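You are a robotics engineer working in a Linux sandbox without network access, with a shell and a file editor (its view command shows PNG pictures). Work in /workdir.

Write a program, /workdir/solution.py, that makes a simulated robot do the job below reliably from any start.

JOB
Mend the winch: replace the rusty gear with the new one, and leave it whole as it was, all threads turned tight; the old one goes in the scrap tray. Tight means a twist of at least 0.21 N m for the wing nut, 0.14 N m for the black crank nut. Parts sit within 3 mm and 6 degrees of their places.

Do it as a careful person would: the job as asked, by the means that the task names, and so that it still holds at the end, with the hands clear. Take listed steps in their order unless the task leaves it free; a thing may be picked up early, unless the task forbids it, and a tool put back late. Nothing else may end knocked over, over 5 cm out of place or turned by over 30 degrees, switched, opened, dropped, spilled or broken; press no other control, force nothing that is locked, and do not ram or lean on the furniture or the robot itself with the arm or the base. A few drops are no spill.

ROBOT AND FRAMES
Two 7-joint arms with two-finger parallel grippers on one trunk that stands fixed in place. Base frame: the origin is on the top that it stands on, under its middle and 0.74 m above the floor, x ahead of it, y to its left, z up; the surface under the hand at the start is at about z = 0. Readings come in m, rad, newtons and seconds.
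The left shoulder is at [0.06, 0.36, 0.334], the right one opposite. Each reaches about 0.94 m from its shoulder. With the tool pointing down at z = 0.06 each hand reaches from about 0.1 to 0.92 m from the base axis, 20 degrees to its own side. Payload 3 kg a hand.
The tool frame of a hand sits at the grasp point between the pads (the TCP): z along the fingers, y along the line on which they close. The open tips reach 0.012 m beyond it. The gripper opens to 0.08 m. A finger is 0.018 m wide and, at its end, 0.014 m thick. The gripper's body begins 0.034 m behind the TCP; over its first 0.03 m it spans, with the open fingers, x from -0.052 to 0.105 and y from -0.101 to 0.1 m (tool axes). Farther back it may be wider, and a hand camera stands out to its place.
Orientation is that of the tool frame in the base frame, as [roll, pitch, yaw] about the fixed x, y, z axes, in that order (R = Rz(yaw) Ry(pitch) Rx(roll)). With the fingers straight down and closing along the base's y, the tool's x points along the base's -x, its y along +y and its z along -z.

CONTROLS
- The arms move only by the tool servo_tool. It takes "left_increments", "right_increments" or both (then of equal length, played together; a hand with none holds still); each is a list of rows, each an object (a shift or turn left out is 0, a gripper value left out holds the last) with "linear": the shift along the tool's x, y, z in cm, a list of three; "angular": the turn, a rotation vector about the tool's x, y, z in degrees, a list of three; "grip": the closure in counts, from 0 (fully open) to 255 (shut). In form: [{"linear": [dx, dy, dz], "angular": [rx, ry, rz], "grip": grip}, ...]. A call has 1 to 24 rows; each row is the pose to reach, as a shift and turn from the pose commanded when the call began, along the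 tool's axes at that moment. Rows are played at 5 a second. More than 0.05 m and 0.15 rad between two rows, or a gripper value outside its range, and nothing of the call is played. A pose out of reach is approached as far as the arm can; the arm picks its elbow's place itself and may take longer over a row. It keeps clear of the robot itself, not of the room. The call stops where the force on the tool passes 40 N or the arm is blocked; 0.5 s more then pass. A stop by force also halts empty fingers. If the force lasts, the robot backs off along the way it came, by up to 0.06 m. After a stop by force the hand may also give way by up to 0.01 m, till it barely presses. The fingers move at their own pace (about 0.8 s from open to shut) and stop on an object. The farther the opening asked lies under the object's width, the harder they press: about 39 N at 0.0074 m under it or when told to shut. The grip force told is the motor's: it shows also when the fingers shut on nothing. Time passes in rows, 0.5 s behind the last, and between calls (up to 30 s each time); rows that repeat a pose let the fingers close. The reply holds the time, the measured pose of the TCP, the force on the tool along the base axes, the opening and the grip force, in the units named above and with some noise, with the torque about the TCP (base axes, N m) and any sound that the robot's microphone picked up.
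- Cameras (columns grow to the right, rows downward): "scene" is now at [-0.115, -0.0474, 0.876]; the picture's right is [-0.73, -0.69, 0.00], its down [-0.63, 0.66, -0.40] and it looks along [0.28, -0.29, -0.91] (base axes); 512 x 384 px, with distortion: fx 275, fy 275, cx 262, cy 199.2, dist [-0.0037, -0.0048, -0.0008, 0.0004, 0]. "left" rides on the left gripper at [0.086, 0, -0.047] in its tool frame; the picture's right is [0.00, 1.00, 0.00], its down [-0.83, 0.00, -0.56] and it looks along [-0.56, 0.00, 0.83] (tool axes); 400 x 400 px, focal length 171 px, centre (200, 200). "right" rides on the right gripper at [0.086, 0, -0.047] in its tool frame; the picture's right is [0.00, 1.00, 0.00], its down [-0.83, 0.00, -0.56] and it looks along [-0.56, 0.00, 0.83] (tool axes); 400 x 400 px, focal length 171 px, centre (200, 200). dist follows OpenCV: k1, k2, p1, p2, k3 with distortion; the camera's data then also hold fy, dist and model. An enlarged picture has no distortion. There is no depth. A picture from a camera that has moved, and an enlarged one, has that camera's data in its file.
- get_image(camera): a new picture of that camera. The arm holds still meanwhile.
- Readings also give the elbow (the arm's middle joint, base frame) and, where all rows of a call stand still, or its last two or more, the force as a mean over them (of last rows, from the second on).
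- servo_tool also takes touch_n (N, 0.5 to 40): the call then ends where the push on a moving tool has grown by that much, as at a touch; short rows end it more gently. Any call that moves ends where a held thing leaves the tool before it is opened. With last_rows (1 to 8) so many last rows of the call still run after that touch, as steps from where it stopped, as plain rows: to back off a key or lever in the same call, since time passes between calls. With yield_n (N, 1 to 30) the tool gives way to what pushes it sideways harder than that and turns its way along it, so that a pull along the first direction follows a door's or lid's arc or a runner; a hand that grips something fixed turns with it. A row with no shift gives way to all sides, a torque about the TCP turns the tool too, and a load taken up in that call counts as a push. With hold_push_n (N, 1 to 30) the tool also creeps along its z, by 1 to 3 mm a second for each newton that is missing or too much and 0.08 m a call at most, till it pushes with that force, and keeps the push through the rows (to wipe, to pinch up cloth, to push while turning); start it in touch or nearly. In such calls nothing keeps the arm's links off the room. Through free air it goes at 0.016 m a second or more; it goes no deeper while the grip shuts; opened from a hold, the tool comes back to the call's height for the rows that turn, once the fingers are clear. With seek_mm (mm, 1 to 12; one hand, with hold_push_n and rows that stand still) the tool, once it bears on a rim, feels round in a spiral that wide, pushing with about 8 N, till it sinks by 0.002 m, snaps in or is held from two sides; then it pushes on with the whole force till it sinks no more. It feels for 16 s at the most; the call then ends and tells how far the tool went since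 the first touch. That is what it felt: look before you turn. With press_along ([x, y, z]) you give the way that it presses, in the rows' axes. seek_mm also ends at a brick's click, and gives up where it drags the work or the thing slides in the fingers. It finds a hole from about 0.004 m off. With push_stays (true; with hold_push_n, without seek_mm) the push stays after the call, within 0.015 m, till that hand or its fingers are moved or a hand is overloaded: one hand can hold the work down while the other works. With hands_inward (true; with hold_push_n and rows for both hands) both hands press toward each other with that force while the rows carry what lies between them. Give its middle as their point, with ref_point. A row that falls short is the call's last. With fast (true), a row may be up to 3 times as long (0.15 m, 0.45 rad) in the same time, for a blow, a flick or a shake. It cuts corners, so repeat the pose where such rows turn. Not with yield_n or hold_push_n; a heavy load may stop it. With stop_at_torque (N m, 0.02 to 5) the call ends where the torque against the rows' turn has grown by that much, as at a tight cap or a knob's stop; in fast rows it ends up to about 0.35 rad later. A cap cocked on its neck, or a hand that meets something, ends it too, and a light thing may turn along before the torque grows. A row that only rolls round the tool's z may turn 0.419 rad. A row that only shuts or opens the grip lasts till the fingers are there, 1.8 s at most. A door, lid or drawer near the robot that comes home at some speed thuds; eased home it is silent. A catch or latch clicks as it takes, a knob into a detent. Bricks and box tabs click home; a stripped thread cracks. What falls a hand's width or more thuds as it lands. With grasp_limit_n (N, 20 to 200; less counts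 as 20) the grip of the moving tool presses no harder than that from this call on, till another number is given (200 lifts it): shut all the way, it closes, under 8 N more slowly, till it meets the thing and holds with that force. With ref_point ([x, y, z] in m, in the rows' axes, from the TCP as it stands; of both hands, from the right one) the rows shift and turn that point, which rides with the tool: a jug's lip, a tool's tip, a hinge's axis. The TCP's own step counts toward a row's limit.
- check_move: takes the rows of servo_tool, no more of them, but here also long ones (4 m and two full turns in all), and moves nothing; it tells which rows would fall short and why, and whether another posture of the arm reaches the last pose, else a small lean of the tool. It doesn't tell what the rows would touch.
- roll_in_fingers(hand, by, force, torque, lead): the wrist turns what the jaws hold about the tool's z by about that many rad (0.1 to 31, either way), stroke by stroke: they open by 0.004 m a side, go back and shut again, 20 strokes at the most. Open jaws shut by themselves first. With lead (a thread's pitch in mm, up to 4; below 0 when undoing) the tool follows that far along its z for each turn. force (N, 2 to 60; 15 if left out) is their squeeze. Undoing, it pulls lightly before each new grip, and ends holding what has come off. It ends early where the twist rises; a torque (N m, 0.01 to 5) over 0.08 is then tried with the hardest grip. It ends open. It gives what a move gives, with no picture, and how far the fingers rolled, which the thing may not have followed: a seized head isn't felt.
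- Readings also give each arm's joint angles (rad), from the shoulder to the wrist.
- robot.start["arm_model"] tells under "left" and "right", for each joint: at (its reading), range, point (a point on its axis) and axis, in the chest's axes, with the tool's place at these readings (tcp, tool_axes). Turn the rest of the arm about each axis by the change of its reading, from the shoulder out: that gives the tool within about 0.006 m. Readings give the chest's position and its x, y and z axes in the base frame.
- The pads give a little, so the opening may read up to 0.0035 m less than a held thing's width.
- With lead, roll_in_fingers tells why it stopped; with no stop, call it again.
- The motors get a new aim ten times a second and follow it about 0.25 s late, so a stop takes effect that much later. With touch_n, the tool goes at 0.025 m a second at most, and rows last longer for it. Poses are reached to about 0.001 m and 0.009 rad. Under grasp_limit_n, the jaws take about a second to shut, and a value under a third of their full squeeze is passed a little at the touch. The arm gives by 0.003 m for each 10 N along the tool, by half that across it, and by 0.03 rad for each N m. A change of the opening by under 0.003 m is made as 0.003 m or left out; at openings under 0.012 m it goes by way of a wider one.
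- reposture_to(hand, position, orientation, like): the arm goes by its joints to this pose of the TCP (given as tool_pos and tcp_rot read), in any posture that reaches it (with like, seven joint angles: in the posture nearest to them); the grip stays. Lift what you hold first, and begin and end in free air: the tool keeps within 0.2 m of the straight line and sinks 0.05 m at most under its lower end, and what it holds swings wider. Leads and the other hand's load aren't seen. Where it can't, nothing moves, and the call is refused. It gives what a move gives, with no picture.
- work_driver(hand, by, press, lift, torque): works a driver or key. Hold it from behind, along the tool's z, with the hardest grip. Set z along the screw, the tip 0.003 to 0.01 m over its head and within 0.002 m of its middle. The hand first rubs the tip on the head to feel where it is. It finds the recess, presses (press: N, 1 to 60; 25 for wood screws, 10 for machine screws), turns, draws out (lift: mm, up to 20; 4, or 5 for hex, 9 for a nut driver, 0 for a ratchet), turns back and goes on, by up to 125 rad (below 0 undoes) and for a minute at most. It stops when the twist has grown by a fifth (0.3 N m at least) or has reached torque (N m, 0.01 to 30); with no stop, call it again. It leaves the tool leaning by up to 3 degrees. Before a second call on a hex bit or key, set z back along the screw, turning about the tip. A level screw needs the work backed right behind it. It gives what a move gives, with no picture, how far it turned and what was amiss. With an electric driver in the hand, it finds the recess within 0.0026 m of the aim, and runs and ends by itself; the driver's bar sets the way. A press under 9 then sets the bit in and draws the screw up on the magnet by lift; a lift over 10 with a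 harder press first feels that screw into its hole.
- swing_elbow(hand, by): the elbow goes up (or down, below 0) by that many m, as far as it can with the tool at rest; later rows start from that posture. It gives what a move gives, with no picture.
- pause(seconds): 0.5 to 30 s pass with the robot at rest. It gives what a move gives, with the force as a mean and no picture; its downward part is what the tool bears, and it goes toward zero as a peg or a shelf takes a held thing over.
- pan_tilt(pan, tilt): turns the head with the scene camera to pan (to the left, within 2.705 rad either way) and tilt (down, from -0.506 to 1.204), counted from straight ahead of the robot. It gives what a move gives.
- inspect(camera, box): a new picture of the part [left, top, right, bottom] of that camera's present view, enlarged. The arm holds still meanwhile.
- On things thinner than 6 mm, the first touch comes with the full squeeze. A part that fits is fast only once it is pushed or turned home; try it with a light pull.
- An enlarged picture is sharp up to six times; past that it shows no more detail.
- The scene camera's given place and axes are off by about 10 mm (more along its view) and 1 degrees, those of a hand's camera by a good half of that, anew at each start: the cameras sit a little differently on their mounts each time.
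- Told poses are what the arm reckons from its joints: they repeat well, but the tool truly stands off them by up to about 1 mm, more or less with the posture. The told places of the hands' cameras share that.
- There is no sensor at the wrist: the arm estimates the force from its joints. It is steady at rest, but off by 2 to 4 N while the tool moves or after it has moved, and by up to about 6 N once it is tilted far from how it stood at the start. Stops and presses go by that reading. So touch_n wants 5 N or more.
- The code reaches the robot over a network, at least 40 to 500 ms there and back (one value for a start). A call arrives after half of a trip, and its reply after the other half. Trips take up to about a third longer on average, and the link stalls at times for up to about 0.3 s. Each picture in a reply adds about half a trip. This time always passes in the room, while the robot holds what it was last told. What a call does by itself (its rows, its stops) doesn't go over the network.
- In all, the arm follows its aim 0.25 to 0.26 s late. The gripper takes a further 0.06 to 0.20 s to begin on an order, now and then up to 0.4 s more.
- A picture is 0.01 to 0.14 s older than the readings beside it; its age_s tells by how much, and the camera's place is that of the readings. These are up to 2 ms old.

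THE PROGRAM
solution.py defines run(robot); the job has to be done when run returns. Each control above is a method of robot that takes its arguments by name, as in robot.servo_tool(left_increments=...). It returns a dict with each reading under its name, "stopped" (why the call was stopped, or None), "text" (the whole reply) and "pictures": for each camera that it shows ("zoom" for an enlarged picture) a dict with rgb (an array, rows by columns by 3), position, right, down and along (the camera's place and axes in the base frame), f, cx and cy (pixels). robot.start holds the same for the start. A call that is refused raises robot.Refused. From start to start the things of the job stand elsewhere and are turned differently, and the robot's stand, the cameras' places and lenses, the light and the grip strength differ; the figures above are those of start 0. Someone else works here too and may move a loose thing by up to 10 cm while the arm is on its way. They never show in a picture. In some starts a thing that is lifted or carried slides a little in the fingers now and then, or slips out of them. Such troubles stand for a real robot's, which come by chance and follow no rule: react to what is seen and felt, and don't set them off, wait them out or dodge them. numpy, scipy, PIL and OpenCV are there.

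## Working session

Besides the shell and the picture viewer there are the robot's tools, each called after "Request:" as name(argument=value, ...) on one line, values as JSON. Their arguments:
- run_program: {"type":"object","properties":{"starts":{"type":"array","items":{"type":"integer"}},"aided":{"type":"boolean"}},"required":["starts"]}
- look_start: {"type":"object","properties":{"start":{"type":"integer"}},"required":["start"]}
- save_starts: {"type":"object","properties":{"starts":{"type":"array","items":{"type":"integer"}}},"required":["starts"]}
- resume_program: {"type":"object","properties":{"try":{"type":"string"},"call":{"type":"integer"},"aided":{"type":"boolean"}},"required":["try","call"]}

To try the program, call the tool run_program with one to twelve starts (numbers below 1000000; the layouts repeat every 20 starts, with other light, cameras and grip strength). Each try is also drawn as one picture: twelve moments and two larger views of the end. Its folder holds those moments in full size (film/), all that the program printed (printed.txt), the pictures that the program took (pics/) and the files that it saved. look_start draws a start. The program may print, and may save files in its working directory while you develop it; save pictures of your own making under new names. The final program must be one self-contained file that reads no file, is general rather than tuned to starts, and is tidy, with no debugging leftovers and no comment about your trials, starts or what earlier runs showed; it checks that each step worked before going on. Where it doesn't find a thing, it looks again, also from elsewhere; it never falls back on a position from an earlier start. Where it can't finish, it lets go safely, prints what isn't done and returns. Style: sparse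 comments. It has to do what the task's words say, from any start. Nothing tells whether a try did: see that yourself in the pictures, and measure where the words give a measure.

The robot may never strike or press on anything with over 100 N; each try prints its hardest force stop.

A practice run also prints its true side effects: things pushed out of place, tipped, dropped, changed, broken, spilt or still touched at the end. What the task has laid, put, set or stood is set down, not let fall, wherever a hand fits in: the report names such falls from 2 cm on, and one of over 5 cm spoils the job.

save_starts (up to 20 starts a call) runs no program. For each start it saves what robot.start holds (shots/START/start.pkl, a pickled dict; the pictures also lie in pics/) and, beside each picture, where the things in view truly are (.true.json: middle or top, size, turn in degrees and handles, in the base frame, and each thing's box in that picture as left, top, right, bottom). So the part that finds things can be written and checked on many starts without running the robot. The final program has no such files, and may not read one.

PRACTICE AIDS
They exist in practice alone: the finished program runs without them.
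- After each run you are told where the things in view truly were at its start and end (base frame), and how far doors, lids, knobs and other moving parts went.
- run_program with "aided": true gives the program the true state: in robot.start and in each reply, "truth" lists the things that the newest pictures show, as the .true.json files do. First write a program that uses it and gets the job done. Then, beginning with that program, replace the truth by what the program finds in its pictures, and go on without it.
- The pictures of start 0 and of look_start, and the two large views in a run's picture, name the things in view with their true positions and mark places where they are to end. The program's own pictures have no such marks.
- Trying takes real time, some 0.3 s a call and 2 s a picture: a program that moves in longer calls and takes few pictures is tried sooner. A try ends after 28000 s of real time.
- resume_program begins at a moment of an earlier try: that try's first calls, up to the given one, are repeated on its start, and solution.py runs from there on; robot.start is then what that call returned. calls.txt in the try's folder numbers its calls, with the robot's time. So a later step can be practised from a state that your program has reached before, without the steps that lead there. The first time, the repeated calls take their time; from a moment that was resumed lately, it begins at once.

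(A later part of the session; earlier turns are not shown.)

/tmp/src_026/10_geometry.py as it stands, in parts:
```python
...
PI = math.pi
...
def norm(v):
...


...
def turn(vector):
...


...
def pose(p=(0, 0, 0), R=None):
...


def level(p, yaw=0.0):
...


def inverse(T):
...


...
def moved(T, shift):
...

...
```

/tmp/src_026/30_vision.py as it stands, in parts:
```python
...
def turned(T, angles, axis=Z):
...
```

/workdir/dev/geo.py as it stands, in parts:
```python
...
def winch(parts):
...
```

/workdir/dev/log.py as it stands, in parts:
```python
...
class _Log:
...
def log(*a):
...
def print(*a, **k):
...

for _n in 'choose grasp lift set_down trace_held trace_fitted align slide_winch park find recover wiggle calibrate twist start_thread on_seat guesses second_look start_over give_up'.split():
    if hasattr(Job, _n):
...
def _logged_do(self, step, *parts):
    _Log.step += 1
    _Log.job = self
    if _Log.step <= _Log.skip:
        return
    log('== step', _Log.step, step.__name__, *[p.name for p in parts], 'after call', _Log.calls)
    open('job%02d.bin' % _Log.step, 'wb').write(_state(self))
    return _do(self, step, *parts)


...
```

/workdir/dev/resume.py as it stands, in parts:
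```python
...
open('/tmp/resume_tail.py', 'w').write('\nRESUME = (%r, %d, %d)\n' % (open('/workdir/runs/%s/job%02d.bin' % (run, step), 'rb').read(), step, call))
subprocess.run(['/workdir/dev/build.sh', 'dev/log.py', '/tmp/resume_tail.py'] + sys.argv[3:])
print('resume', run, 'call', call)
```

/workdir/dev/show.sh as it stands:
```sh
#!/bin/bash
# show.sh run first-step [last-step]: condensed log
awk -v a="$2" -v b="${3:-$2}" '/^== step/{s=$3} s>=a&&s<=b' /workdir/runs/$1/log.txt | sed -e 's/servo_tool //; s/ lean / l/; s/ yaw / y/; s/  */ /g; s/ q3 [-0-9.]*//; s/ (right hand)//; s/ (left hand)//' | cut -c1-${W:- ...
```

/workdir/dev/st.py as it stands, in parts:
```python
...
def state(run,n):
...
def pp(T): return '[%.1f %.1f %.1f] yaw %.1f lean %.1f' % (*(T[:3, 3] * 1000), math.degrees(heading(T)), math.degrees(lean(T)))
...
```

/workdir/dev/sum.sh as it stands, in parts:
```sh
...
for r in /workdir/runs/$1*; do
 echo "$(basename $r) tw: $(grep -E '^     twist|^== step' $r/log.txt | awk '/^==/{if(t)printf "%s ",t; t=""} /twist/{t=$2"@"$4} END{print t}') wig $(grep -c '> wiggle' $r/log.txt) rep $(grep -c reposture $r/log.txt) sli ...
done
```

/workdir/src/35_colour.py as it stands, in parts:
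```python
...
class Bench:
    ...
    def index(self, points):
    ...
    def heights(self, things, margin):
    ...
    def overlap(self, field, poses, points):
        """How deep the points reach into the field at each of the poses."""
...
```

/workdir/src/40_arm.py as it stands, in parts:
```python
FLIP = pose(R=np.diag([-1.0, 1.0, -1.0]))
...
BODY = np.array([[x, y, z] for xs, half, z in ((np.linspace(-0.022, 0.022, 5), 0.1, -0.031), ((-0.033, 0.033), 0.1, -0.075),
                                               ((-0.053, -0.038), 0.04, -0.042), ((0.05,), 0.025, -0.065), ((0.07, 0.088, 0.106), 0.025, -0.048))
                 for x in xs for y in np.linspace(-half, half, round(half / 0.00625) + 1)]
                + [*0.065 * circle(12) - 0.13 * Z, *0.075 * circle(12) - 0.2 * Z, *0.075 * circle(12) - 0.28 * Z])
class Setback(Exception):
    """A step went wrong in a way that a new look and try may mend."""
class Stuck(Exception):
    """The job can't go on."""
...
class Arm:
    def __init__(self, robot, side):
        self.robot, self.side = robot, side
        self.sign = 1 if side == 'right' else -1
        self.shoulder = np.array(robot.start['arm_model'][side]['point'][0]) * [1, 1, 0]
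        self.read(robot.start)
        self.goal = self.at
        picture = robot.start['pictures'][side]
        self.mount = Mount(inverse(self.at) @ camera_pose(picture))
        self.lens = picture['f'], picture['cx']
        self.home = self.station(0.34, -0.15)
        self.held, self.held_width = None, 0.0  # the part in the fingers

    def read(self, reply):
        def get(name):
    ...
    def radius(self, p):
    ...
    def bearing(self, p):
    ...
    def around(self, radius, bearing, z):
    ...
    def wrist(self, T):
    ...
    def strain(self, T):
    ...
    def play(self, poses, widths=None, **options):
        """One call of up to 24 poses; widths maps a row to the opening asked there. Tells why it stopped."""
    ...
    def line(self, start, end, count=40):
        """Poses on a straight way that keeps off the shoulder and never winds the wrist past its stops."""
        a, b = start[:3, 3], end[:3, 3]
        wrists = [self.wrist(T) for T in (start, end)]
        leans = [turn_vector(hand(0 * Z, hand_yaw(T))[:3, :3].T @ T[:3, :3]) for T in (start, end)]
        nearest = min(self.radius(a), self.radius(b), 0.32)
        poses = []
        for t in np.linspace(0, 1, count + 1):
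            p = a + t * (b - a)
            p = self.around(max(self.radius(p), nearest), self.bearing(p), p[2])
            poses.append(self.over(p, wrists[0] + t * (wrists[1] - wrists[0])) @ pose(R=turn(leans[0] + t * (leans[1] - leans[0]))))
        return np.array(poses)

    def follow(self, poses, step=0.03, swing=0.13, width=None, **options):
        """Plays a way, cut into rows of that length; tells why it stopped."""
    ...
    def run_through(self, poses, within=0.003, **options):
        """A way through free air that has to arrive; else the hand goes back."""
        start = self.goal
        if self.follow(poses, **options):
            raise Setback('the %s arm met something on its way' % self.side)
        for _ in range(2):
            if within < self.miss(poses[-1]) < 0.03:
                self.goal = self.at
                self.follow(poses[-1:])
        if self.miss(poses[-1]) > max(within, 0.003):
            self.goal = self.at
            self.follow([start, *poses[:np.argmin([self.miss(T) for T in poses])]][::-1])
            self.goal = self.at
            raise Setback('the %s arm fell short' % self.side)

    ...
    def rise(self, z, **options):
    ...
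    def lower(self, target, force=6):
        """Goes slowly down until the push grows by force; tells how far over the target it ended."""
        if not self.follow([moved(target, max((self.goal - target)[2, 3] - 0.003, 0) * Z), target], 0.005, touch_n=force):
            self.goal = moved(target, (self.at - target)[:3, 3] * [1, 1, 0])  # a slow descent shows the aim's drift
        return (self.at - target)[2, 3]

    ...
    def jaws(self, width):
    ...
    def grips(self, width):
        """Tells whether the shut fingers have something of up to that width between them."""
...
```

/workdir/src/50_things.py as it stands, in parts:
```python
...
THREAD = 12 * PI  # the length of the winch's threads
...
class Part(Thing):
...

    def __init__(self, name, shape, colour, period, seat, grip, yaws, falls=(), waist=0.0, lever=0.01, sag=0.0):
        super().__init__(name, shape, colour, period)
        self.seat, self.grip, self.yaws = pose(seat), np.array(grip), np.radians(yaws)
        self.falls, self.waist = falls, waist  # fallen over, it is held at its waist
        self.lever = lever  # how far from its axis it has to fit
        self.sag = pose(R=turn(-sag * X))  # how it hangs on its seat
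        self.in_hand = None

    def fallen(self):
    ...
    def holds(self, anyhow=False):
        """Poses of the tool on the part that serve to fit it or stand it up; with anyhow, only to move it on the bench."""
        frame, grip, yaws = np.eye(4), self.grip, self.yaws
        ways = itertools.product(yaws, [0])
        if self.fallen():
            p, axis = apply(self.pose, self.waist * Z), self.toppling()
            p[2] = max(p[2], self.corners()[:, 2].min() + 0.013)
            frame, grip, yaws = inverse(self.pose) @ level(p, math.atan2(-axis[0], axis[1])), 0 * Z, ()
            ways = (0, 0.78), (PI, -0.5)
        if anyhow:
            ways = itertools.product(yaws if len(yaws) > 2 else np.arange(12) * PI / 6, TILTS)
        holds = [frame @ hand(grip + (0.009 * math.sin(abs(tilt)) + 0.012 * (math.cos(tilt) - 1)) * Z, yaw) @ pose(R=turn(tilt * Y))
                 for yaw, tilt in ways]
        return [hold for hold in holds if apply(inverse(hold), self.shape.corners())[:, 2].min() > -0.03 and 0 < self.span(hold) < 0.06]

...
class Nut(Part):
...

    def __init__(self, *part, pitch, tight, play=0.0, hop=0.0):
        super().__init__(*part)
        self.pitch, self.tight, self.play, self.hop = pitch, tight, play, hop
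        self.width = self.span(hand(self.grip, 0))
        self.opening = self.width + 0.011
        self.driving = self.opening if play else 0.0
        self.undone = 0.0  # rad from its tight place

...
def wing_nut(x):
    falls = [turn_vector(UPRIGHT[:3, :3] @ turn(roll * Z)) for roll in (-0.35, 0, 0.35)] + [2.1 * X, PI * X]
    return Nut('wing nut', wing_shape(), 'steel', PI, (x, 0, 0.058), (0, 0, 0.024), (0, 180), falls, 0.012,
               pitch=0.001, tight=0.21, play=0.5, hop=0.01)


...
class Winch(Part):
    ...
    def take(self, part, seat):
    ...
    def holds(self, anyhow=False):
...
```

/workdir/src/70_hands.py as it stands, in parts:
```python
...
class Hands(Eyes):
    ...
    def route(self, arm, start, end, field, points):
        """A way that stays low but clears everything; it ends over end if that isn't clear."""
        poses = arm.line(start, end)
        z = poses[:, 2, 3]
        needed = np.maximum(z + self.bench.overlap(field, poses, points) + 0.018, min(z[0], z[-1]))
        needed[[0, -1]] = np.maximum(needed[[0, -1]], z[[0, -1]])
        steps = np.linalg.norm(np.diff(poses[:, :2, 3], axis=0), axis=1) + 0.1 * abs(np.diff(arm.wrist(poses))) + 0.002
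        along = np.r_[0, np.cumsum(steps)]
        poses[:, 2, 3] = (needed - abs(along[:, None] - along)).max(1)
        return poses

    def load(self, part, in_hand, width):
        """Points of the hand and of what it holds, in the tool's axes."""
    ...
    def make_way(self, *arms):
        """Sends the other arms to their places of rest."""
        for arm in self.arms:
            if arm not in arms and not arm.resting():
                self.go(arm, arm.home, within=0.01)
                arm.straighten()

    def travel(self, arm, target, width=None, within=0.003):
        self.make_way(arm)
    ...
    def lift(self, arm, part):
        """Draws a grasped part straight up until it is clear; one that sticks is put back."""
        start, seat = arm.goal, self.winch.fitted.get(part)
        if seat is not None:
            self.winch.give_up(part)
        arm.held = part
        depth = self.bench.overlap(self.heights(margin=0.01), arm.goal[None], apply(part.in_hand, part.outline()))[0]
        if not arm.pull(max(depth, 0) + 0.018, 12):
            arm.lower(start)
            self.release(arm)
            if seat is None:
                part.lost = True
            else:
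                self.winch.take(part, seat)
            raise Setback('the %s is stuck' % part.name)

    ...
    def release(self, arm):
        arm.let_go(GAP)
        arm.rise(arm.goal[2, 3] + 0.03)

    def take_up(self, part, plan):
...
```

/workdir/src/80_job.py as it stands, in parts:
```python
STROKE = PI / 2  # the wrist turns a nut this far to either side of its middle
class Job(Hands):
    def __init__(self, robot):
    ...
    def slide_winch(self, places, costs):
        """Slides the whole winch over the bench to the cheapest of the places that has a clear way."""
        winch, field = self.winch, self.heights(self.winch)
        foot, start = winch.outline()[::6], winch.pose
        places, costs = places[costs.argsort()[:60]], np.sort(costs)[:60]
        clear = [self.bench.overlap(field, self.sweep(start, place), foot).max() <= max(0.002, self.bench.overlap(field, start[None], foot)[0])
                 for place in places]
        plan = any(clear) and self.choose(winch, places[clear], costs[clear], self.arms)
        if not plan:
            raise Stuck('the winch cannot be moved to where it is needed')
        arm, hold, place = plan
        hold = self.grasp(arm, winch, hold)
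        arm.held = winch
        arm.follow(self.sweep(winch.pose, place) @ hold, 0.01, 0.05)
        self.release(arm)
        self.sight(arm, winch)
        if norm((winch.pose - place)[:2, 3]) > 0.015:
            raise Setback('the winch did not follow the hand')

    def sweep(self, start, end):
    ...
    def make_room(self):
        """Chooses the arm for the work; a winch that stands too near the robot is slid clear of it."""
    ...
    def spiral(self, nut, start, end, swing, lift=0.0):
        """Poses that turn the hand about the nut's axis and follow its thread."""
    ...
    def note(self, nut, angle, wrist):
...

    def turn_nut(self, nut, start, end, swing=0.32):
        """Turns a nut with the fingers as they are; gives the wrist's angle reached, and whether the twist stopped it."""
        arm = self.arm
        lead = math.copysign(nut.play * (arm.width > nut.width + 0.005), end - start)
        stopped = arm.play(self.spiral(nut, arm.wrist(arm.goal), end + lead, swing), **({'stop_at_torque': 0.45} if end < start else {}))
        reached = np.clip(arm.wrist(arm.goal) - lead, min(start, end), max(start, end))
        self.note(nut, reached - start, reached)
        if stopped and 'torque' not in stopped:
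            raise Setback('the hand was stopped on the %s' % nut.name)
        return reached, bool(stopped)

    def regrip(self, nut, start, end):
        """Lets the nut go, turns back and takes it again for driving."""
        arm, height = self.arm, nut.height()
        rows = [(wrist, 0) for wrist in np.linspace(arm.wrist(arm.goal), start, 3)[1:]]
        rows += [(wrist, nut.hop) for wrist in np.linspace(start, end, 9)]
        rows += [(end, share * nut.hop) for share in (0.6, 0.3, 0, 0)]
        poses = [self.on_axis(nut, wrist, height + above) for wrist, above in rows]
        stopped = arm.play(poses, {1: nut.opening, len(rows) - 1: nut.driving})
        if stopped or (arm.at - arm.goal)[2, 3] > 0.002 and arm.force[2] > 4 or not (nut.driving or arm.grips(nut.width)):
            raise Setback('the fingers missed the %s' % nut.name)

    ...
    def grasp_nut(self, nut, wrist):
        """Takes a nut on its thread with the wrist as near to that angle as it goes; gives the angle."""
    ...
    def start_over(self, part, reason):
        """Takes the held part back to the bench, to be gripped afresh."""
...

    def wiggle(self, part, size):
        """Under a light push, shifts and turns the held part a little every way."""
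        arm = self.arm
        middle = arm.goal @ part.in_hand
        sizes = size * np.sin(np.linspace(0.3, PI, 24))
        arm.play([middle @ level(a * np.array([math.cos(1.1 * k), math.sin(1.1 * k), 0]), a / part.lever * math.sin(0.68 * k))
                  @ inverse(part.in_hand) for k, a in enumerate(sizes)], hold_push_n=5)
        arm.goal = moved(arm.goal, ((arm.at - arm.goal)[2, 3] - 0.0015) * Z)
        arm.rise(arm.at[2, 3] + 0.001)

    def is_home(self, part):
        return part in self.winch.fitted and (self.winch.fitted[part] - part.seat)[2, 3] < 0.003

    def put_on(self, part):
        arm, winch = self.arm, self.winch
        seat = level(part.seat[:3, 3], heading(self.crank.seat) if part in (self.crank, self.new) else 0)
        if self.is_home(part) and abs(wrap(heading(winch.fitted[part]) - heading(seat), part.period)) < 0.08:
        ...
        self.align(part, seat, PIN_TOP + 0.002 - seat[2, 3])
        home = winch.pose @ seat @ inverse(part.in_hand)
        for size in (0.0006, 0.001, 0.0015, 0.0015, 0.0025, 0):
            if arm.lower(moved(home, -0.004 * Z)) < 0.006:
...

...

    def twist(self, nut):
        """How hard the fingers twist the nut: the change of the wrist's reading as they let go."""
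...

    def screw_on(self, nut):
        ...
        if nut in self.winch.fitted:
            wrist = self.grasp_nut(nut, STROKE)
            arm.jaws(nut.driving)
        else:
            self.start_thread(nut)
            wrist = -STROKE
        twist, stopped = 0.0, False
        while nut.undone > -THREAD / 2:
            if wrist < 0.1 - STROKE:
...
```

```bash
cd /workdir && cat > /tmp/f4.py <<'EOF'
import sys,time; sys.path.insert(0,'/workdir/dev')
from st import *
for run in sys.argv[1:]:
    job=state(run,2); w=job.winch
    print(run,pp(w.pose),[pp(a.goal@FLIP) for a in job.arms])
    def slide(places,costs):
        k=costs.argmin(); place=places[k]
        print(' target',pp(place),'cost %.2f'%costs[k])
        fields=[job.heights(w,margin=m) for m in (.015,.005,0)]
        for hold in w.holds():
            s,e=w.pose@hold,place@hold
            print('  hold',pp(hold@FLIP),'body',[round(float(job.bench.overlap(f,s[None],BODY)[0]),3) for f in fields],'end %.3f'%job.bench.overlap(fields[0],e[None],BODY)[0],
              *['%s strain %.3f/%.3f wrist %.2f/%.2f'%(a.side,a.strain(s),a.strain(e),a.wrist(s),a.wrist(e)) for a in job.arms])
    job.slide_winch=slide
    job.make_room()
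EOF
python3 /tmp/f4.py 031_start138 031_start133 031_start134 031_start139 031_start131 030_start120 030_start126 026_start112 025_start12; python3 - <<'EOF'
import pickle,glob
s=pickle.load(open(sorted(glob.glob('/workdir/shots/*/start.pkl'))[0],'rb'))
print([j['range'] for j in s['arm_model']['right']['joints']] if 'joints' in s['arm_model']['right'] else s['arm_model']['right']['range'])
EOF
```

```text
031_start138 [118.3 -144.8 -0.0] yaw -10.4 lean 0.0 ['[303.8 -611.1 330.0] yaw 74.5 lean 0.0', '[406.1 412.3 330.0] yaw -36.4 lean 0.0']
 target [255.8 80.2 -0.0] yaw -10.4 lean 0.0 cost 0.28
  hold [-40.0 0.0 68.0] yaw 0.0 lean 11.5 body [-0.094, -0.094, -0.094] end -0.094 right strain 0.234/0.040 wrist -2.45/-2.20 left strain 0.125/0.020 wrist 2.14/1.65
  hold [-40.0 0.0 68.0] yaw 180.0 lean 20.1 body [-0.078, -0.09, -0.09] end -0.090 right strain 0.145/0.021 wrist 0.69/0.94 left strain 0.100/0.056 wrist -1.00/-1.49
  hold [83.0 0.0 59.0] yaw 180.0 lean 28.6 body [-0.021, -0.051, -0.051] end 0.022 right strain 0.013/0.000 wrist 1.21/1.18 left strain 0.000/0.000 wrist -1.23/-1.72
  hold [83.0 0.0 59.0] yaw 0.0 lean 34.4 body [-0.02, -0.04, -0.05] end 0.037 right strain 0.001/0.000 wrist -1.93/-1.96 left strain 0.000/0.000 wrist 1.91/1.42
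031_start133 [212.2 86.9 -0.0] yaw -80.6 lean 0.0 ['[406.1 -412.3 330.0] yaw 36.4 lean 0.0', '[303.8 611.1 330.0] yaw -74.5 lean 0.0']
 target [224.7 86.9 -0.0] yaw -100.7 lean 0.0 cost 0.10
  hold [-40.0 0.0 68.0] yaw 0.0 lean 11.5 body [-0.094, -0.094, -0.094] end -0.094 right strain 0.188/0.102 wrist 2.81/2.51 left strain 0.071/0.045 wrist 0.39/-0.04
  hold [-40.0 0.0 68.0] yaw 180.0 lean 20.1 body [-0.09, -0.09, -0.09] end -0.090 right strain 0.051/0.016 wrist -0.33/-0.63 left strain 0.246/0.282 wrist -2.75/3.11
  hold [83.0 0.0 59.0] yaw 180.0 lean 28.6 body [-0.016, -0.024, -0.024] end -0.016 right strain 0.000/0.009 wrist -0.20/-0.58 left strain 0.126/0.188 wrist -2.63/-2.94
  hold [83.0 0.0 59.0] yaw 0.0 lean 34.4 body [-0.029, -0.029, -0.029] end -0.029 right strain 0.189/0.137 wrist 2.95/2.56 left strain 0.000/0.000 wrist 0.51/0.20
031_start134 [279.9 260.3 -0.0] yaw -96.2 lean 0.0 ['[406.1 -412.3 330.0] yaw 36.4 lean 0.0', '[303.8 611.1 330.0] yaw -74.5 lean 0.0']
 target [317.4 247.8 -0.0] yaw -96.2 lean 0.0 cost 0.05
  hold [-40.0 0.0 68.0] yaw 0.0 lean 11.5 body [-0.094, -0.094, -0.094] end -0.094 right strain 0.150/0.126 wrist 2.57/2.63 left strain 0.081/0.042 wrist -0.63/-0.62
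  hold [-40.0 0.0 68.0] yaw 180.0 lean 20.1 body [-0.09, -0.09, -0.09] end -0.090 right strain 0.057/0.025 wrist -0.57/-0.51 left strain 0.180/0.144 wrist 2.51/2.52
  hold [83.0 0.0 59.0] yaw 180.0 lean 28.6 body [-0.038, -0.051, -0.051] end 0.037 right strain 0.000/0.000 wrist -0.52/-0.45 left strain 0.192/0.182 wrist 2.96/2.91
  hold [83.0 0.0 59.0] yaw 0.0 lean 34.4 body [-0.044, -0.064, -0.064] end -0.044 right strain 0.124/0.138 wrist 2.62/2.69 left strain 0.000/0.000 wrist -0.18/-0.23
031_start139 [204.7 -65.9 -0.0] yaw -148.3 lean 0.0 ['[303.8 -611.1 330.0] yaw 74.5 lean 0.0', '[406.1 412.3 330.0] yaw -36.4 lean 0.0']
 target [242.2 -65.9 -0.0] yaw -148.3 lean 0.0 cost 0.05
  hold [-40.0 0.0 68.0] yaw 0.0 lean 11.5 body [-0.094, -0.094, -0.094] end -0.094 right strain 0.000/0.000 wrist 1.85/1.94 left strain 0.000/0.000 wrist -0.65/-0.72
  hold [-40.0 0.0 68.0] yaw 180.0 lean 20.1 body [-0.09, -0.09, -0.09] end -0.090 right strain 0.000/0.000 wrist -1.29/-1.20 left strain 0.099/0.084 wrist 2.49/2.42
  hold [83.0 0.0 59.0] yaw 180.0 lean 28.6 body [-0.051, -0.051, -0.051] end -0.051 right strain 0.141/0.124 wrist -1.52/-1.38 left strain 0.247/0.214 wrist 2.75/2.68
  hold [83.0 0.0 59.0] yaw 0.0 lean 34.4 body [-0.064, -0.064, -0.064] end -0.064 right strain 0.145/0.133 wrist 1.63/1.76 left strain 0.100/0.088 wrist -0.39/-0.47
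031_start131 [235.5 119.8 -0.0] yaw -56.7 lean 0.0 ['[303.8 -611.1 330.0] yaw -0.8 lean 0.0', '[367.2 527.8 330.0] yaw -74.5 lean 0.0']
 target [260.5 82.3 -0.0] yaw -56.7 lean 0.0 cost 0.06
  hold [-40.0 0.0 68.0] yaw 0.0 lean 11.5 body [-0.094, -0.094, -0.094] end -0.094 right strain 0.258/0.199 wrist -3.05/-2.99 left strain 0.092/0.047 wrist 0.73/0.74
  hold [-40.0 0.0 68.0] yaw 180.0 lean 20.1 body [-0.09, -0.09, -0.09] end -0.090 right strain 0.076/0.031 wrist 0.09/0.16 left strain 0.203/0.157 wrist -2.41/-2.41
  hold [83.0 0.0 59.0] yaw 180.0 lean 28.6 body [-0.051, -0.051, -0.051] end -0.022 right strain 0.000/0.000 wrist 0.29/0.38 left strain 0.079/0.078 wrist -2.39/-2.39
  hold [83.0 0.0 59.0] yaw 0.0 lean 34.4 body [-0.064, -0.064, -0.064] end -0.015 right strain 0.170/0.152 wrist -2.85/-2.76 left strain 0.000/0.000 wrist 0.75/0.75
030_start120 [199.7 -169.3 -0.0] yaw -135.7 lean 0.0 ['[303.8 -611.1 330.0] yaw -0.8 lean 0.0', '[406.1 412.3 330.0] yaw -36.4 lean 0.0']
 target [274.7 -94.3 -0.0] yaw -135.7 lean 0.0 cost 0.13
  hold [-40.0 0.0 68.0] yaw 0.0 lean 11.5 body [-0.094, -0.094, -0.094] end -0.094 right strain 0.043/0.050 wrist 2.21/2.25 left strain 0.000/0.000 wrist -0.34/-0.53
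  hold [-40.0 0.0 68.0] yaw 180.0 lean 20.1 body [-0.09, -0.09, -0.09] end -0.090 right strain 0.000/0.000 wrist -0.93/-0.89 left strain 0.161/0.122 wrist 2.80/2.61
  hold [83.0 0.0 59.0] yaw 180.0 lean 28.6 body [0.125, 0.117, 0.113] end -0.051 right strain 0.243/0.145 wrist -1.04/-0.94 left strain 0.397/0.266 wrist 2.99/2.83
  hold [83.0 0.0 59.0] yaw 0.0 lean 34.4 body [0.045, 0.045, 0.037] end -0.064 right strain 0.276/0.201 wrist 2.10/2.20 left strain 0.211/0.116 wrist -0.15/-0.31
030_start126 [211.9 -199.3 -0.0] yaw -114.6 lean 0.0 ['[303.8 -611.1 330.0] yaw -0.8 lean 0.0', '[406.1 412.3 330.0] yaw -36.4 lean 0.0']
 target [299.4 -124.3 -0.0] yaw -114.6 lean 0.0 cost 0.13
  hold [-40.0 0.0 68.0] yaw 0.0 lean 11.5 body [-0.094, -0.094, -0.094] end -0.094 right strain 0.139/0.136 wrist 2.63/2.68 left strain 0.000/0.000 wrist 0.04/-0.16
  hold [-40.0 0.0 68.0] yaw 180.0 lean 20.1 body [-0.09, -0.09, -0.09] end -0.090 right strain 0.000/0.000 wrist -0.51/-0.46 left strain 0.220/0.196 wrist -3.10/2.98
  hold [83.0 0.0 59.0] yaw 180.0 lean 28.6 body [0.048, 0.036, 0.028] end -0.051 right strain 0.233/0.130 wrist -0.27/-0.31 left strain 0.381/0.312 wrist -2.97/-3.14
  hold [83.0 0.0 59.0] yaw 0.0 lean 34.4 body [0.067, 0.055, 0.049] end -0.064 right strain 0.411/0.309 wrist 2.87/2.83 left strain 0.193/0.097 wrist 0.17/0.00
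026_start112 [238.6 16.0 -0.0] yaw -75.3 lean 0.0 ['[303.8 -611.1 330.0] yaw -0.8 lean 0.0', '[406.1 412.3 330.0] yaw -36.4 lean 0.0']
025_start12 [239.0 15.2 -0.0] yaw -76.1 lean 0.0 ['[303.8 -611.1 330.0] yaw -0.8 lean 0.0', '[396.2 410.8 330.0] yaw -36.4 lean 0.0']
[[-2.86234, 2.86234], [-1.72788, 1.72788], [-2.86234, 2.86234], [0.10472, 3.03687], [-2.86234, 2.86234], [-0.57596, 3.12414], [-3.64774, 2.07694]]
```

```bash
cd /workdir && W=200 dev/show.sh 031_start138 2 | grep -vE "T (wing|black|rusty|new|winch (cover|crank|scrap)|scrap)" | cut -c1-200 | head -8; W=200 dev/show.sh 030_start138 2 | grep -vE "T (wing|black|rusty|new|winch (cover|crank|scrap)|scrap)" | cut -c1-200 | head -40; cat > /tmp/f5.py <<'EOF'
import sys,time; sys.path.insert(0,'/workdir/dev')
from st import *
for run in sys.argv[1:]:
    job=state(run,2); w=job.winch
    def feasible(arm,part,source,hold,place):
        print('  feasible?',arm.side,pp(hold@FLIP),pp(place),arm.strain(source@hold),arm.strain(place@hold)); return False
    job.feasible=feasible
    def grasp(arm,part,hold): raise Stuck('plan %s %s'%(arm.side,pp(hold@FLIP)))
    job.grasp=grasp
    try: job.make_room()
    except Stuck as e: print(run,e)
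EOF
python3 /tmp/f5.py 031_start138 030_start138
```

```text
== step 2 make_room after call 32
 > slide_winch 
 > choose winch 
 #33 check_move right=21 every row is in reach
 plan ('right', '[83.0 0.0 59.0] y180.0 l28.6', '[243.3 92.7 -0.0] yaw -10.4 lean 0.0')
 > grasp right winch 
 #34 right=21 t62 [303.2 -341.6 196.9] y121.3 l16.7 f[-0. -2. -2.] tq 0.12 w 59.9 q7 -3.01 q2 -1.23 ey -0.08
 #35 right=13 t66 [303.4 -612.0 329.7] y74.4 l0.1 f[ 1. -0. -0.] tq 0.03 w 59.9 q7 -2.83 q2 -1.15 ey -0.14
== step 2 make_room after call 23
 > slide_winch 
 > choose winch 
 plan ('left', '[83.0 0.0 59.0] y180.0 l28.6', '[244.1 93.1 -0.0] yaw -10.3 lean 0.0')
 > grasp left winch 
 #24 left_=12 t53 [502.4 190.7 329.6] y-65.7 l0.1 f[-2. 0. 2.] tq 0.01 w 79.9 q7 -0.13 q2 0.91 ey 0.56 STOP row 10: the force on the tool passed its limit at 40 N (the readings are from after the stop
!! Trying again: the left arm met something on its way
 > recover
 > slide_winch 
 > choose winch 
 plan ('left', '[83.0 0.0 59.0] y180.0 l28.6', '[244.1 93.1 -0.0] yaw -10.3 lean 0.0')
 > grasp left winch 
 #25 left_=4 t54 [502.7 182.3 328.7] y-65.4 l1.1 f[ 0. -1. -0.] tq -0.02 w 79.9 q7 -0.11 q2 0.90 ey 0.56 STOP row 2: the force on the tool passed its limit at 60 N (the readings are from after the sto
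!! Trying again: the left arm met something on its way
 > recover
 > slide_winch 
 > choose winch 
 plan ('left', '[83.0 0.0 59.0] y180.0 l28.6', '[244.1 93.1 -0.0] yaw -10.3 lean 0.0')
 > grasp left winch 
 #26 left_=4 t55 [503.8 176.8 328.5] y-65.0 l1.4 f[-3. 0. 2.] tq -0.04 w 79.9 q7 -0.10 q2 0.89 ey 0.56 STOP row 2: the force on the tool passed its limit at 46 N (the readings are from after the stop)
!! Trying again: the left arm met something on its way
 > recover
 > slide_winch 
 > choose winch 
 plan ('left', '[83.0 0.0 59.0] y180.0 l28.6', '[244.1 93.1 -0.0] yaw -10.3 lean 0.0')
 > grasp left winch 
 #27 left_=4 t57 [504.0 173.4 328.5] y-64.5 l1.2 f[-4. -0. 2.] tq 0.13 w 79.9 q7 -0.09 q2 0.88 ey 0.55 STOP row 2: the force on the tool passed its limit at 44 N (the readings are from after the stop)
!! Trying again: the left arm met something on its way
 > recover
 > slide_winch 
 > choose winch 
 plan ('left', '[83.0 0.0 59.0] y180.0 l28.6', '[244.1 93.1 -0.0] yaw -10.3 lean 0.0')
 > grasp left winch 
 #28 left_=4 t58 [504.6 168.0 327.9] y-64.2 l1.6 f[-5. -1. 1.] tq 0.11 w 79.9 q7 -0.07 q2 0.87 ey 0.55 STOP row 2: the force on the tool passed its limit at 50 N (the readings are from after the stop)
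!! Trying again: the left arm met something on its way
 > recover
 > slide_winch 
 > choose winch 
 plan ('left', '[83.0 0.0 59.0] y180.0 l28.6', '[244.1 93.1 -0.0] yaw -10.3 lean 0.0')
 > grasp left winch 
  feasible? right [83.0 0.0 59.0] yaw 180.0 lean 28.6 [243.3 92.7 -0.0] yaw -10.4 lean 0.0 0.012745736966353616 0.0
  feasible? right [83.0 0.0 59.0] yaw 180.0 lean 28.6 [255.8 105.2 -0.0] yaw -10.4 lean 0.0 0.012745736966353616 0.0
031_start138 plan right [83.0 0.0 59.0] yaw 0.0 lean 34.4
030_start138 plan left [83.0 0.0 59.0] yaw 180.0 lean 28.6
```

```bash
cd /workdir && python3 - <<'EOF'
def sub(p, old, new, count=1):
    s=open(p).read()
    assert s.count(old)>=1, (p, old)
    open(p,'w').write(s.replace(old,new,count))
def between(p, a, b, new):
    s=open(p).read(); i=s.index(a); j=s.index(b,i)
    open(p,'w').write(s[:i]+new+s[j:])

p='src/40_arm.py'
sub(p,"        nearest = min(self.radius(a), self.radius(b), 0.32)\n        poses = []\n","        length, poses = norm((b - a)[:2]), []\n")
sub(p,"            p = self.around(max(self.radius(p), nearest), self.bearing(p), p[2])\n",
      "            nearest = min(self.radius(a) + t * length / 2, self.radius(b) + (1 - t) * length / 2, 0.32)\n"
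      "            p = self.around(max(self.radius(p), nearest), self.bearing(p), p[2])\n")
sub(p,"        self.held, self.held_width = None, 0.0  # the part in the fingers\n","        self.held, self.held_width = None, 0.0  # the part in the fingers\n        self.bumps = 0\n")
sub(p,"""            raise Setback('the %s arm met something on its way' % self.side)""",
      """            self.bumps += 1
            raise (Setback if self.bumps < 5 else Stuck)('the %s arm met something on its way' % self.side)""")
sub(p,"target], 0.005, touch_n=force):\n            self.goal = moved(target, (self.at","target], 0.0035, touch_n=force):\n            self.goal = moved(target, (self.at")

p='src/70_hands.py'
sub(p,"        needed = np.maximum(z + self.bench.overlap(field, poses, points) + 0.018, min(z[0], z[-1]))",
      "        needed = np.maximum(z + self.bench.overlap(field, poses, points) + 0.018 + 0.02 * arm.bumps, min(z[0], z[-1]))")

p='src/50_things.py'
sub(p,"falls=(), waist=0.0, lever=0.01, sag=0.0):","falls=(), waist=0.0, lever=0.01, sag=0.0, deeper=0.0):")
sub(p,"        self.sag = pose(R=turn(-sag * X))  # how it hangs on its seat\n","        self.sag = pose(R=turn(-sag * X))  # how it hangs on its seat\n        self.deeper = deeper  # how much lower a leaning hand has to take it\n")
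sub(p,"        frame, grip, yaws = np.eye(4), self.grip, self.yaws\n","        frame, grip, yaws = np.eye(4), self.grip - anyhow * self.deeper * Z, self.yaws\n")
sub(p,"    def __init__(self, *part, pitch, tight, play=0.0, hop=0.0):\n        super().__init__(*part)","    def __init__(self, *part, pitch, tight, play=0.0, hop=0.0, **more):\n        super().__init__(*part, **more)")
sub(p,"pitch=0.001, tight=0.21, play=0.5, hop=0.01)","pitch=0.001, tight=0.21, play=0.5, hop=0.01, deeper=0.0095)")

p='src/80_job.py'
sub(p,"arm.follow(self.sweep(winch.pose, place) @ hold, 0.01, 0.05)","arm.follow(self.sweep(winch.pose, place) @ hold, 0.005, 0.03)")
between(p,"    def turn_nut(","    def regrip(",'''    def turn_nut(self, nut, start, end, swing=0.32, **options):
        """Turns a nut with the fingers as they are; gives the wrist's angle reached, and whether the twist stopped it."""
        arm = self.arm
        lead = math.copysign(nut.play * (arm.width > nut.width + 0.005), end - start)
        stopped = arm.play(self.spiral(nut, arm.wrist(arm.goal), end + lead, swing), **options)
        reached = np.clip(arm.wrist(arm.goal) - lead, min(start, end), max(start, end))
        self.note(nut, reached - start, reached)
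        if stopped and 'torque' not in stopped:
            raise Setback('the hand was stopped on the %s' % nut.name)
        return reached, bool(stopped)

''')
between(p,"    def wiggle(","    def is_home(",'''    def push_home(self, part, place):
        """Lowers the held part onto its place. Where it catches, it is rubbed round under a light push, then tried a little turned."""
        arm = self.arm
        sizes = np.r_[np.linspace(0.001, 0.003, 21), 0.002, 0, 0]
        shifts = sizes[:, None] * [turn(0.75 * k * Z)[0] for k in range(24)]
        homes = [place @ level(0 * Z, k * 0.0006 / part.lever) @ inverse(part.in_hand) for k in (0, 1, -1, 2, -2, 0)]
        for home, following in zip(homes, homes[1:]):
            for rubbed in (False, True):
                if arm.lower(moved(home, -0.004 * Z)) < 0.006:
                    if home is not homes[0]:
                        arm.play([homes[0]])
                    return
                if not rubbed:
                    arm.play([moved(arm.goal, shift) for shift in shifts], hold_push_n=4)
                    arm.goal = moved(arm.goal, (arm.at - arm.goal)[2, 3] * Z)
                arm.rise(arm.at[2, 3] + 0.002)
            arm.follow([moved(following, (arm.goal - following)[2, 3] * Z)])
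        self.start_over(part, 'does not go home')

''')
between(p,"        home = winch.pose @ seat @ inverse(part.in_hand)\n        for size","        self.release(arm)\n        winch.take(part, seat)\n        self.sight","        self.push_home(part, winch.pose @ seat)\n")
between(p,"        twist, stopped = 0.0, False\n","        arm.rise(arm.goal[2, 3] + 0.03)\n        if nut.undone > THREAD / 3:",'''        twists, stopped = [0.0], False
        while min(twists[-2:]) < wanted and twists[-1] < wanted + 0.12:
            if nut.undone < -THREAD / 2:
                raise Stuck('the %s does not get tight' % nut.name)
            if wrist < 0.1 - STROKE:
                self.regrip(nut, wrist, wrist + PI)
                wrist += PI
            if nut.undone > 0.5 and twists[-1] < 0.1 and not stopped:
                if arm.width > nut.opening + 0.002:
                    arm.jaws(nut.driving)
                wrist, stopped = self.turn_nut(nut, wrist, max(wrist - nut.undone + 0.3, -STROKE), stop_at_torque=0.45)
            else:
                self.square_up(nut, wrist)
                step = 0.05 if stopped else 0.04 + 0.5 * (wanted - np.clip(twists[-1], 0, wanted))
                wrist, stopped = self.turn_nut(nut, wrist, wrist - step, 0.06)
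                twists.append(self.twist(nut))
''')
sub(p,'''    def twist(self, nut):''','''    def square_up(self, nut, wrist):
        """Shuts the fingers flat on a nut that stands at that angle of the wrist."""
        arm = self.arm
        if abs(arm.wrist(arm.goal) - wrist) > 0.02:
            arm.play(self.spiral(nut, arm.wrist(arm.goal), wrist, 0.2))
        arm.jaws(0)
        if not arm.grips(nut.width + 0.002):
            raise Setback('the fingers missed the %s' % nut.name)

    def twist(self, nut):''')
sub(p,"            wrist = self.grasp_nut(nut, STROKE)\n            arm.jaws(nut.driving)\n","            wrist = self.grasp_nut(nut, STROKE)\n            arm.jaws(nut.driving)\n")
s=open('dev/log.py').read().replace("recover wiggle calibrate","recover push_home calibrate").replace("    _Log.job = self\n\n\ndef run(robot):","    for arm in self.arms:\n        arm.bumps = 0\n    _Log.job = self\n\n\ndef run(robot):")
open('dev/log.py','w').write(s)
s=open('dev/sum.sh').read().replace("grep -c '> wiggle'","grep -c 'hold_=4'")
open('dev/sum.sh','w').write(s)
EOF
dev/build.sh dev/log.py; sed -n '/def screw_on/,/def steps/p' src/80_job.py
```

```text
1969 solution.py
    def screw_on(self, nut):
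        """Runs a nut down its thread, and tightens it in small steps until the measured twist is ample."""
        arm, wanted = self.arm, nut.tight + 0.12
        if nut in self.winch.fitted and nut.undone > THREAD - STROKE:
            self.unscrew(nut)
        if nut in self.winch.fitted:
            wrist = self.grasp_nut(nut, STROKE)
            arm.jaws(nut.driving)
        else:
            self.start_thread(nut)
            wrist = -STROKE
        twists, stopped = [0.0], False
        while min(twists[-2:]) < wanted and twists[-1] < wanted + 0.12:
            if nut.undone < -THREAD / 2:
                raise Stuck('the %s does not get tight' % nut.name)
            if wrist < 0.1 - STROKE:
                self.regrip(nut, wrist, wrist + PI)
                wrist += PI
            if nut.undone > 0.5 and twists[-1] < 0.1 and not stopped:
                if arm.width > nut.opening + 0.002:
                    arm.jaws(nut.driving)
                wrist, stopped = self.turn_nut(nut, wrist, max(wrist - nut.undone + 0.3, -STROKE), stop_at_torque=0.45)
            else:
                self.square_up(nut, wrist)
                step = 0.05 if stopped else 0.04 + 0.5 * (wanted - np.clip(twists[-1], 0, wanted))
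                wrist, stopped = self.turn_nut(nut, wrist, wrist - step, 0.06)
                twists.append(self.twist(nut))
        arm.rise(arm.goal[2, 3] + 0.03)
        if nut.undone > THREAD / 3:
            self.unscrew(nut)
            self.start_over(nut, 'jammed on its thread')

    def steps(self):
```

Request:
run_program(starts=[158,144,141,153,154,157], aided=true)

```text
start 158: the program ran to its end; ended at 743 s after 415 calls; force stops 0; side effects: none; picture: runs/034_start158/film.png
truly, at the start (base frame, m): winch frame middle [0.121, -0.142, 0.055], turned -10.0 degrees; new gear middle [0.236, -0.359, 0.044], turned 143.0 degrees; winch cover plate middle [0.121, -0.142, 0.06], turned -10.0 degrees; winch crank middle [0.156, -0.113, 0.106], turned -10.0 degrees; black crank nut middle [0.15, -0.147, 0.108], turned -10.0 degrees; leaflet middle [0.413, -0.246, 0.133], turned -95.0 degrees; scrap tray middle [0.181, -0.545, 0.018], turned -83.0 degrees; oil can middle [0.48, 0.13, 0.093], turned -75.0 degrees; wire brush middle [0.47, -0.77, 0.02], turned -98.0 degrees
truly, at the end (base frame, m): winch frame middle [0.269, 0.046, 0.055], turned 25.0 degrees; new gear middle [0.236, -0.359, 0.044], turned 143.0 degrees; winch cover plate middle [0.351, -0.68, 0.006], turned 0.0 degrees; winch crank middle [0.156, -0.079, 0.024], turned 90.0 degrees; wing nut middle [0.17, 0.121, 0.01], turned 120.0 degrees; wing nut middle [0.351, 0.18, 0.01], turned 120.0 degrees; black crank nut middle [0.29, 0.221, 0.008], turned 121.0 degrees; rusty gear middle [0.25, 0.161, 0.044], turned 30.0 degrees; oil can middle [0.48, 0.13, 0.093], turned -75.0 degrees
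Trying again: the winch slipped out of the fingers
Trying again: the right arm fell short
Trying again: the right arm fell short
Trying again: the right arm fell short
Trying again: the right arm fell short
Trying again: the right arm fell short
Trying again: the right arm fell short
Trying again: the right arm fell short
Trying again: the right arm fell short
Stopped: too many setbacks. Not done: scrap the rusty gear, fit the new gear, fit the cover plate, fit the wing nut, fit the wing nut, fit the crank, fit the black nut, put the winch back, clear the hands.
steps 9

start 144: the program ran to its end; ended at 1308 s after 725 calls; force stops 0; side effects: none; picture: runs/034_start144/film.png
truly, at the start (base frame, m): winch frame middle [0.263, 0.213, 0.055], turned -107.0 degrees; new gear middle [0.321, 0.057, 0.044], turned 31.0 degrees; winch cover plate middle [0.263, 0.213, 0.06], turned -107.0 degrees; winch crank middle [0.288, 0.175, 0.106], turned -107.0 degrees; wing nut middle [0.286, 0.286, 0.067], turned -107.0 degrees; wing nut middle [0.24, 0.141, 0.067], turned -107.0 degrees; black crank nut middle [0.254, 0.185, 0.108], turned -107.0 degrees; winch scrap top [0.263, -0.165, 0.004], turned -174.0 degrees; leaflet middle [0.473, 0.249, 0.133], turned -94.0 degrees; oil can middle [0.63, 0.58, 0.093], turned -75.0 degrees
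truly, at the end (base frame, m): winch frame middle [0.26, 0.208, 0.055], turned -110.0 degrees; new gear middle [0.249, 0.181, 0.056], turned 131.0 degrees; winch cover plate middle [0.26, 0.209, 0.06], turned -109.0 degrees; winch crank middle [0.282, 0.169, 0.106], turned -110.0 degrees; wing nut middle [0.285, 0.28, 0.067], turned 9.0 degrees; wing nut middle [0.234, 0.137, 0.067], turned 16.0 degrees; black crank nut middle [0.25, 0.181, 0.108], turned -134.0 degrees; rusty gear middle [0.284, -0.147, 0.048], turned -174.0 degrees; winch scrap top [0.263, -0.165, 0.004], turned -174.0 degrees; wire brush middle [0.62, -0.32, 0.02], turned -98.0 degrees; scrap tray middle [0.263, -0.165, 0.018], turned -174.0 degrees; oil can middle [0.63, 0.58, 0.093], turned -75.0 degrees
The winch is mended.
steps 17

start 141: the program ran to its end; ended at 1229 s after 698 calls; force stops 0; side effects: none; picture: runs/034_start141/film.png
truly, at the start (base frame, m): winch frame middle [0.261, -0.226, 0.055], turned -57.0 degrees; new gear middle [0.308, -0.413, 0.044], turned 23.0 degrees; winch cover plate middle [0.261, -0.226, 0.06], turned -57.0 degrees; winch crank middle [0.307, -0.23, 0.106], turned -57.0 degrees; wing nut middle [0.22, -0.162, 0.067], turned -57.0 degrees; wing nut middle [0.303, -0.289, 0.067], turned -57.0 degrees; black crank nut middle [0.277, -0.25, 0.108], turned -57.0 degrees; winch scrap top [0.237, -0.622, 0.004], turned -93.0 degrees; leaflet middle [0.491, -0.352, 0.133], turned -85.0 degrees; scrap tray middle [0.237, -0.622, 0.018], turned -93.0 degrees; oil can middle [0.58, 0.13, 0.093], turned -75.0 degrees; wire brush middle [0.57, -0.77, 0.02], turned -98.0 degrees
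truly, at the end (base frame, m): winch frame middle [0.262, -0.222, 0.055], turned -56.0 degrees; new gear middle [0.277, -0.246, 0.056], turned 123.0 degrees; winch cover plate middle [0.262, -0.223, 0.06], turned -56.0 degrees; winch crank middle [0.307, -0.227, 0.106], turned -57.0 degrees; wing nut middle [0.219, -0.159, 0.067], turned -51.0 degrees; wing nut middle [0.304, -0.285, 0.067], turned -45.0 degrees; black crank nut middle [0.278, -0.246, 0.108], turned -50.0 degrees; rusty gear middle [0.237, -0.622, 0.048], turned -153.0 degrees; scrap tray middle [0.237, -0.622, 0.018], turned -93.0 degrees; leaflet middle [0.491, -0.352, 0.133], turned -85.0 degrees; wire brush middle [0.57, -0.77, 0.02], turned -98.0 degrees
The winch is mended.
steps 17

start 153: the program ran to its end; ended at 1396 s after 747 calls; force stops 0; side effects: none; picture: runs/034_start153/film.png
truly, at the start (base frame, m): winch frame middle [0.213, 0.085, 0.055], turned -80.0 degrees; new gear middle [0.339, 0.052, 0.044], turned -90.0 degrees; winch cover plate middle [0.213, 0.085, 0.06], turned -80.0 degrees; winch crank middle [0.253, 0.062, 0.106], turned -80.0 degrees; wing nut middle [0.201, 0.16, 0.067], turned -80.0 degrees; wing nut middle [0.226, 0.01, 0.067], turned -80.0 degrees; black crank nut middle [0.218, 0.056, 0.108], turned -80.0 degrees; winch scrap top [0.262, -0.136, 0.004], turned 72.0 degrees; oil can middle [0.63, 0.58, 0.093], turned -75.0 degrees; leaflet middle [0.501, 0.188, 0.133], turned -89.0 degrees; wire brush middle [0.62, -0.32, 0.02], turned -98.0 degrees; scrap tray middle [0.262, -0.136, 0.018], turned 72.0 degrees
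truly, at the end (base frame, m): winch frame middle [0.203, 0.091, 0.055], turned -74.0 degrees; new gear middle [0.211, 0.064, 0.056], turned -78.0 degrees; winch cover plate middle [0.203, 0.092, 0.06], turned -74.0 degrees; winch crank middle [0.246, 0.07, 0.106], turned -79.0 degrees; wing nut middle [0.182, 0.165, 0.067], turned 21.0 degrees; wing nut middle [0.224, 0.018, 0.068], turned 18.0 degrees; black crank nut middle [0.211, 0.064, 0.108], turned 101.0 degrees; rusty gear middle [0.275, -0.141, 0.048], turned -108.0 degrees; winch scrap top [0.262, -0.136, 0.004], turned 72.0 degrees; wire brush middle [0.62, -0.32, 0.02], turned -98.0 degrees; oil can middle [0.63, 0.58, 0.093], turned -75.0 degrees; scrap tray middle [0.262, -0.136, 0.018], turned 72.0 degrees
Trying again: the winch is not where it was
Trying again: the winch is not where it was
Trying again: the fingers missed the wing nut
Trying again: the winch is not where it was
The winch is mended.
steps 17

start 154: the program ran to its end; ended at 1217 s after 673 calls; force stops 1, the hardest at 42 N; side effects: none; picture: runs/034_start154/film.png
truly, at the start (base frame, m): winch frame middle [0.28, 0.259, 0.055], turned -96.0 degrees; new gear middle [0.279, 0.032, 0.044], turned -66.0 degrees; winch cover plate middle [0.28, 0.259, 0.06], turned -96.0 degrees; winch crank middle [0.312, 0.226, 0.106], turned -96.0 degrees; wing nut middle [0.289, 0.335, 0.067], turned -96.0 degrees; black crank nut middle [0.277, 0.23, 0.108], turned -96.0 degrees; winch scrap top [0.246, -0.18, 0.004], turned -118.0 degrees; leaflet middle [0.545, 0.156, 0.133], turned -99.0 degrees; oil can middle [0.63, 0.58, 0.093], turned -75.0 degrees
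truly, at the end (base frame, m): winch frame middle [0.29, 0.255, 0.055], turned -98.0 degrees; new gear middle [0.285, 0.226, 0.056], turned -37.0 degrees; winch cover plate middle [0.289, 0.255, 0.06], turned -98.0 degrees; winch crank middle [0.32, 0.221, 0.106], turned -99.0 degrees; wing nut middle [0.3, 0.33, 0.068], turned -11.0 degrees; wing nut middle [0.279, 0.18, 0.067], turned -22.0 degrees; black crank nut middle [0.285, 0.226, 0.108], turned -49.0 degrees; rusty gear middle [0.269, -0.166, 0.048], turned -117.0 degrees; winch scrap top [0.246, -0.18, 0.004], turned -118.0 degrees; wire brush middle [0.62, -0.32, 0.02], turned -98.0 degrees; scrap tray middle [0.246, -0.18, 0.018], turned -118.0 degrees; oil can middle [0.63, 0.58, 0.093], turned -75.0 degrees
Trying again: the winch did not follow the hand
Trying again: the fingers came down on something beside the cover plate
The winch is mended.
steps 17

start 157: the program ran to its end; ended at 1252 s after 642 calls; force stops 0; side effects: none; picture: runs/034_start157/film.png
truly, at the start (base frame, m): winch frame middle [0.297, 0.178, 0.055], turned -73.0 degrees; new gear middle [0.429, -0.031, 0.044], turned 134.0 degrees; winch cover plate middle [0.297, 0.178, 0.06], turned -73.0 degrees; winch crank middle [0.339, 0.161, 0.106], turned -73.0 degrees; wing nut middle [0.274, 0.251, 0.067], turned -73.0 degrees; wing nut middle [0.319, 0.106, 0.067], turned -73.0 degrees; black crank nut middle [0.305, 0.151, 0.108], turned -73.0 degrees; rusty gear middle [0.305, 0.151, 0.056], turned -73.0 degrees; winch scrap top [0.194, -0.086, 0.004], turned -137.0 degrees; leaflet middle [0.585, 0.08, 0.133], turned -86.0 degrees; oil can middle [0.63, 0.48, 0.093], turned -75.0 degrees
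truly, at the end (base frame, m): winch frame middle [0.313, 0.169, 0.055], turned -70.0 degrees; new gear middle [0.323, 0.141, 0.056], turned 169.0 degrees; winch cover plate middle [0.314, 0.168, 0.06], turned -70.0 degrees; winch crank middle [0.357, 0.152, 0.106], turned -73.0 degrees; wing nut middle [0.287, 0.24, 0.067], turned -1.0 degrees; wing nut middle [0.34, 0.097, 0.067], turned -16.0 degrees; black crank nut middle [0.323, 0.141, 0.108], turned -68.0 degrees; rusty gear middle [0.183, -0.075, 0.048], turned -47.0 degrees; wire brush middle [0.62, -0.42, 0.02], turned -98.0 degrees
The winch is mended.
steps 17
```

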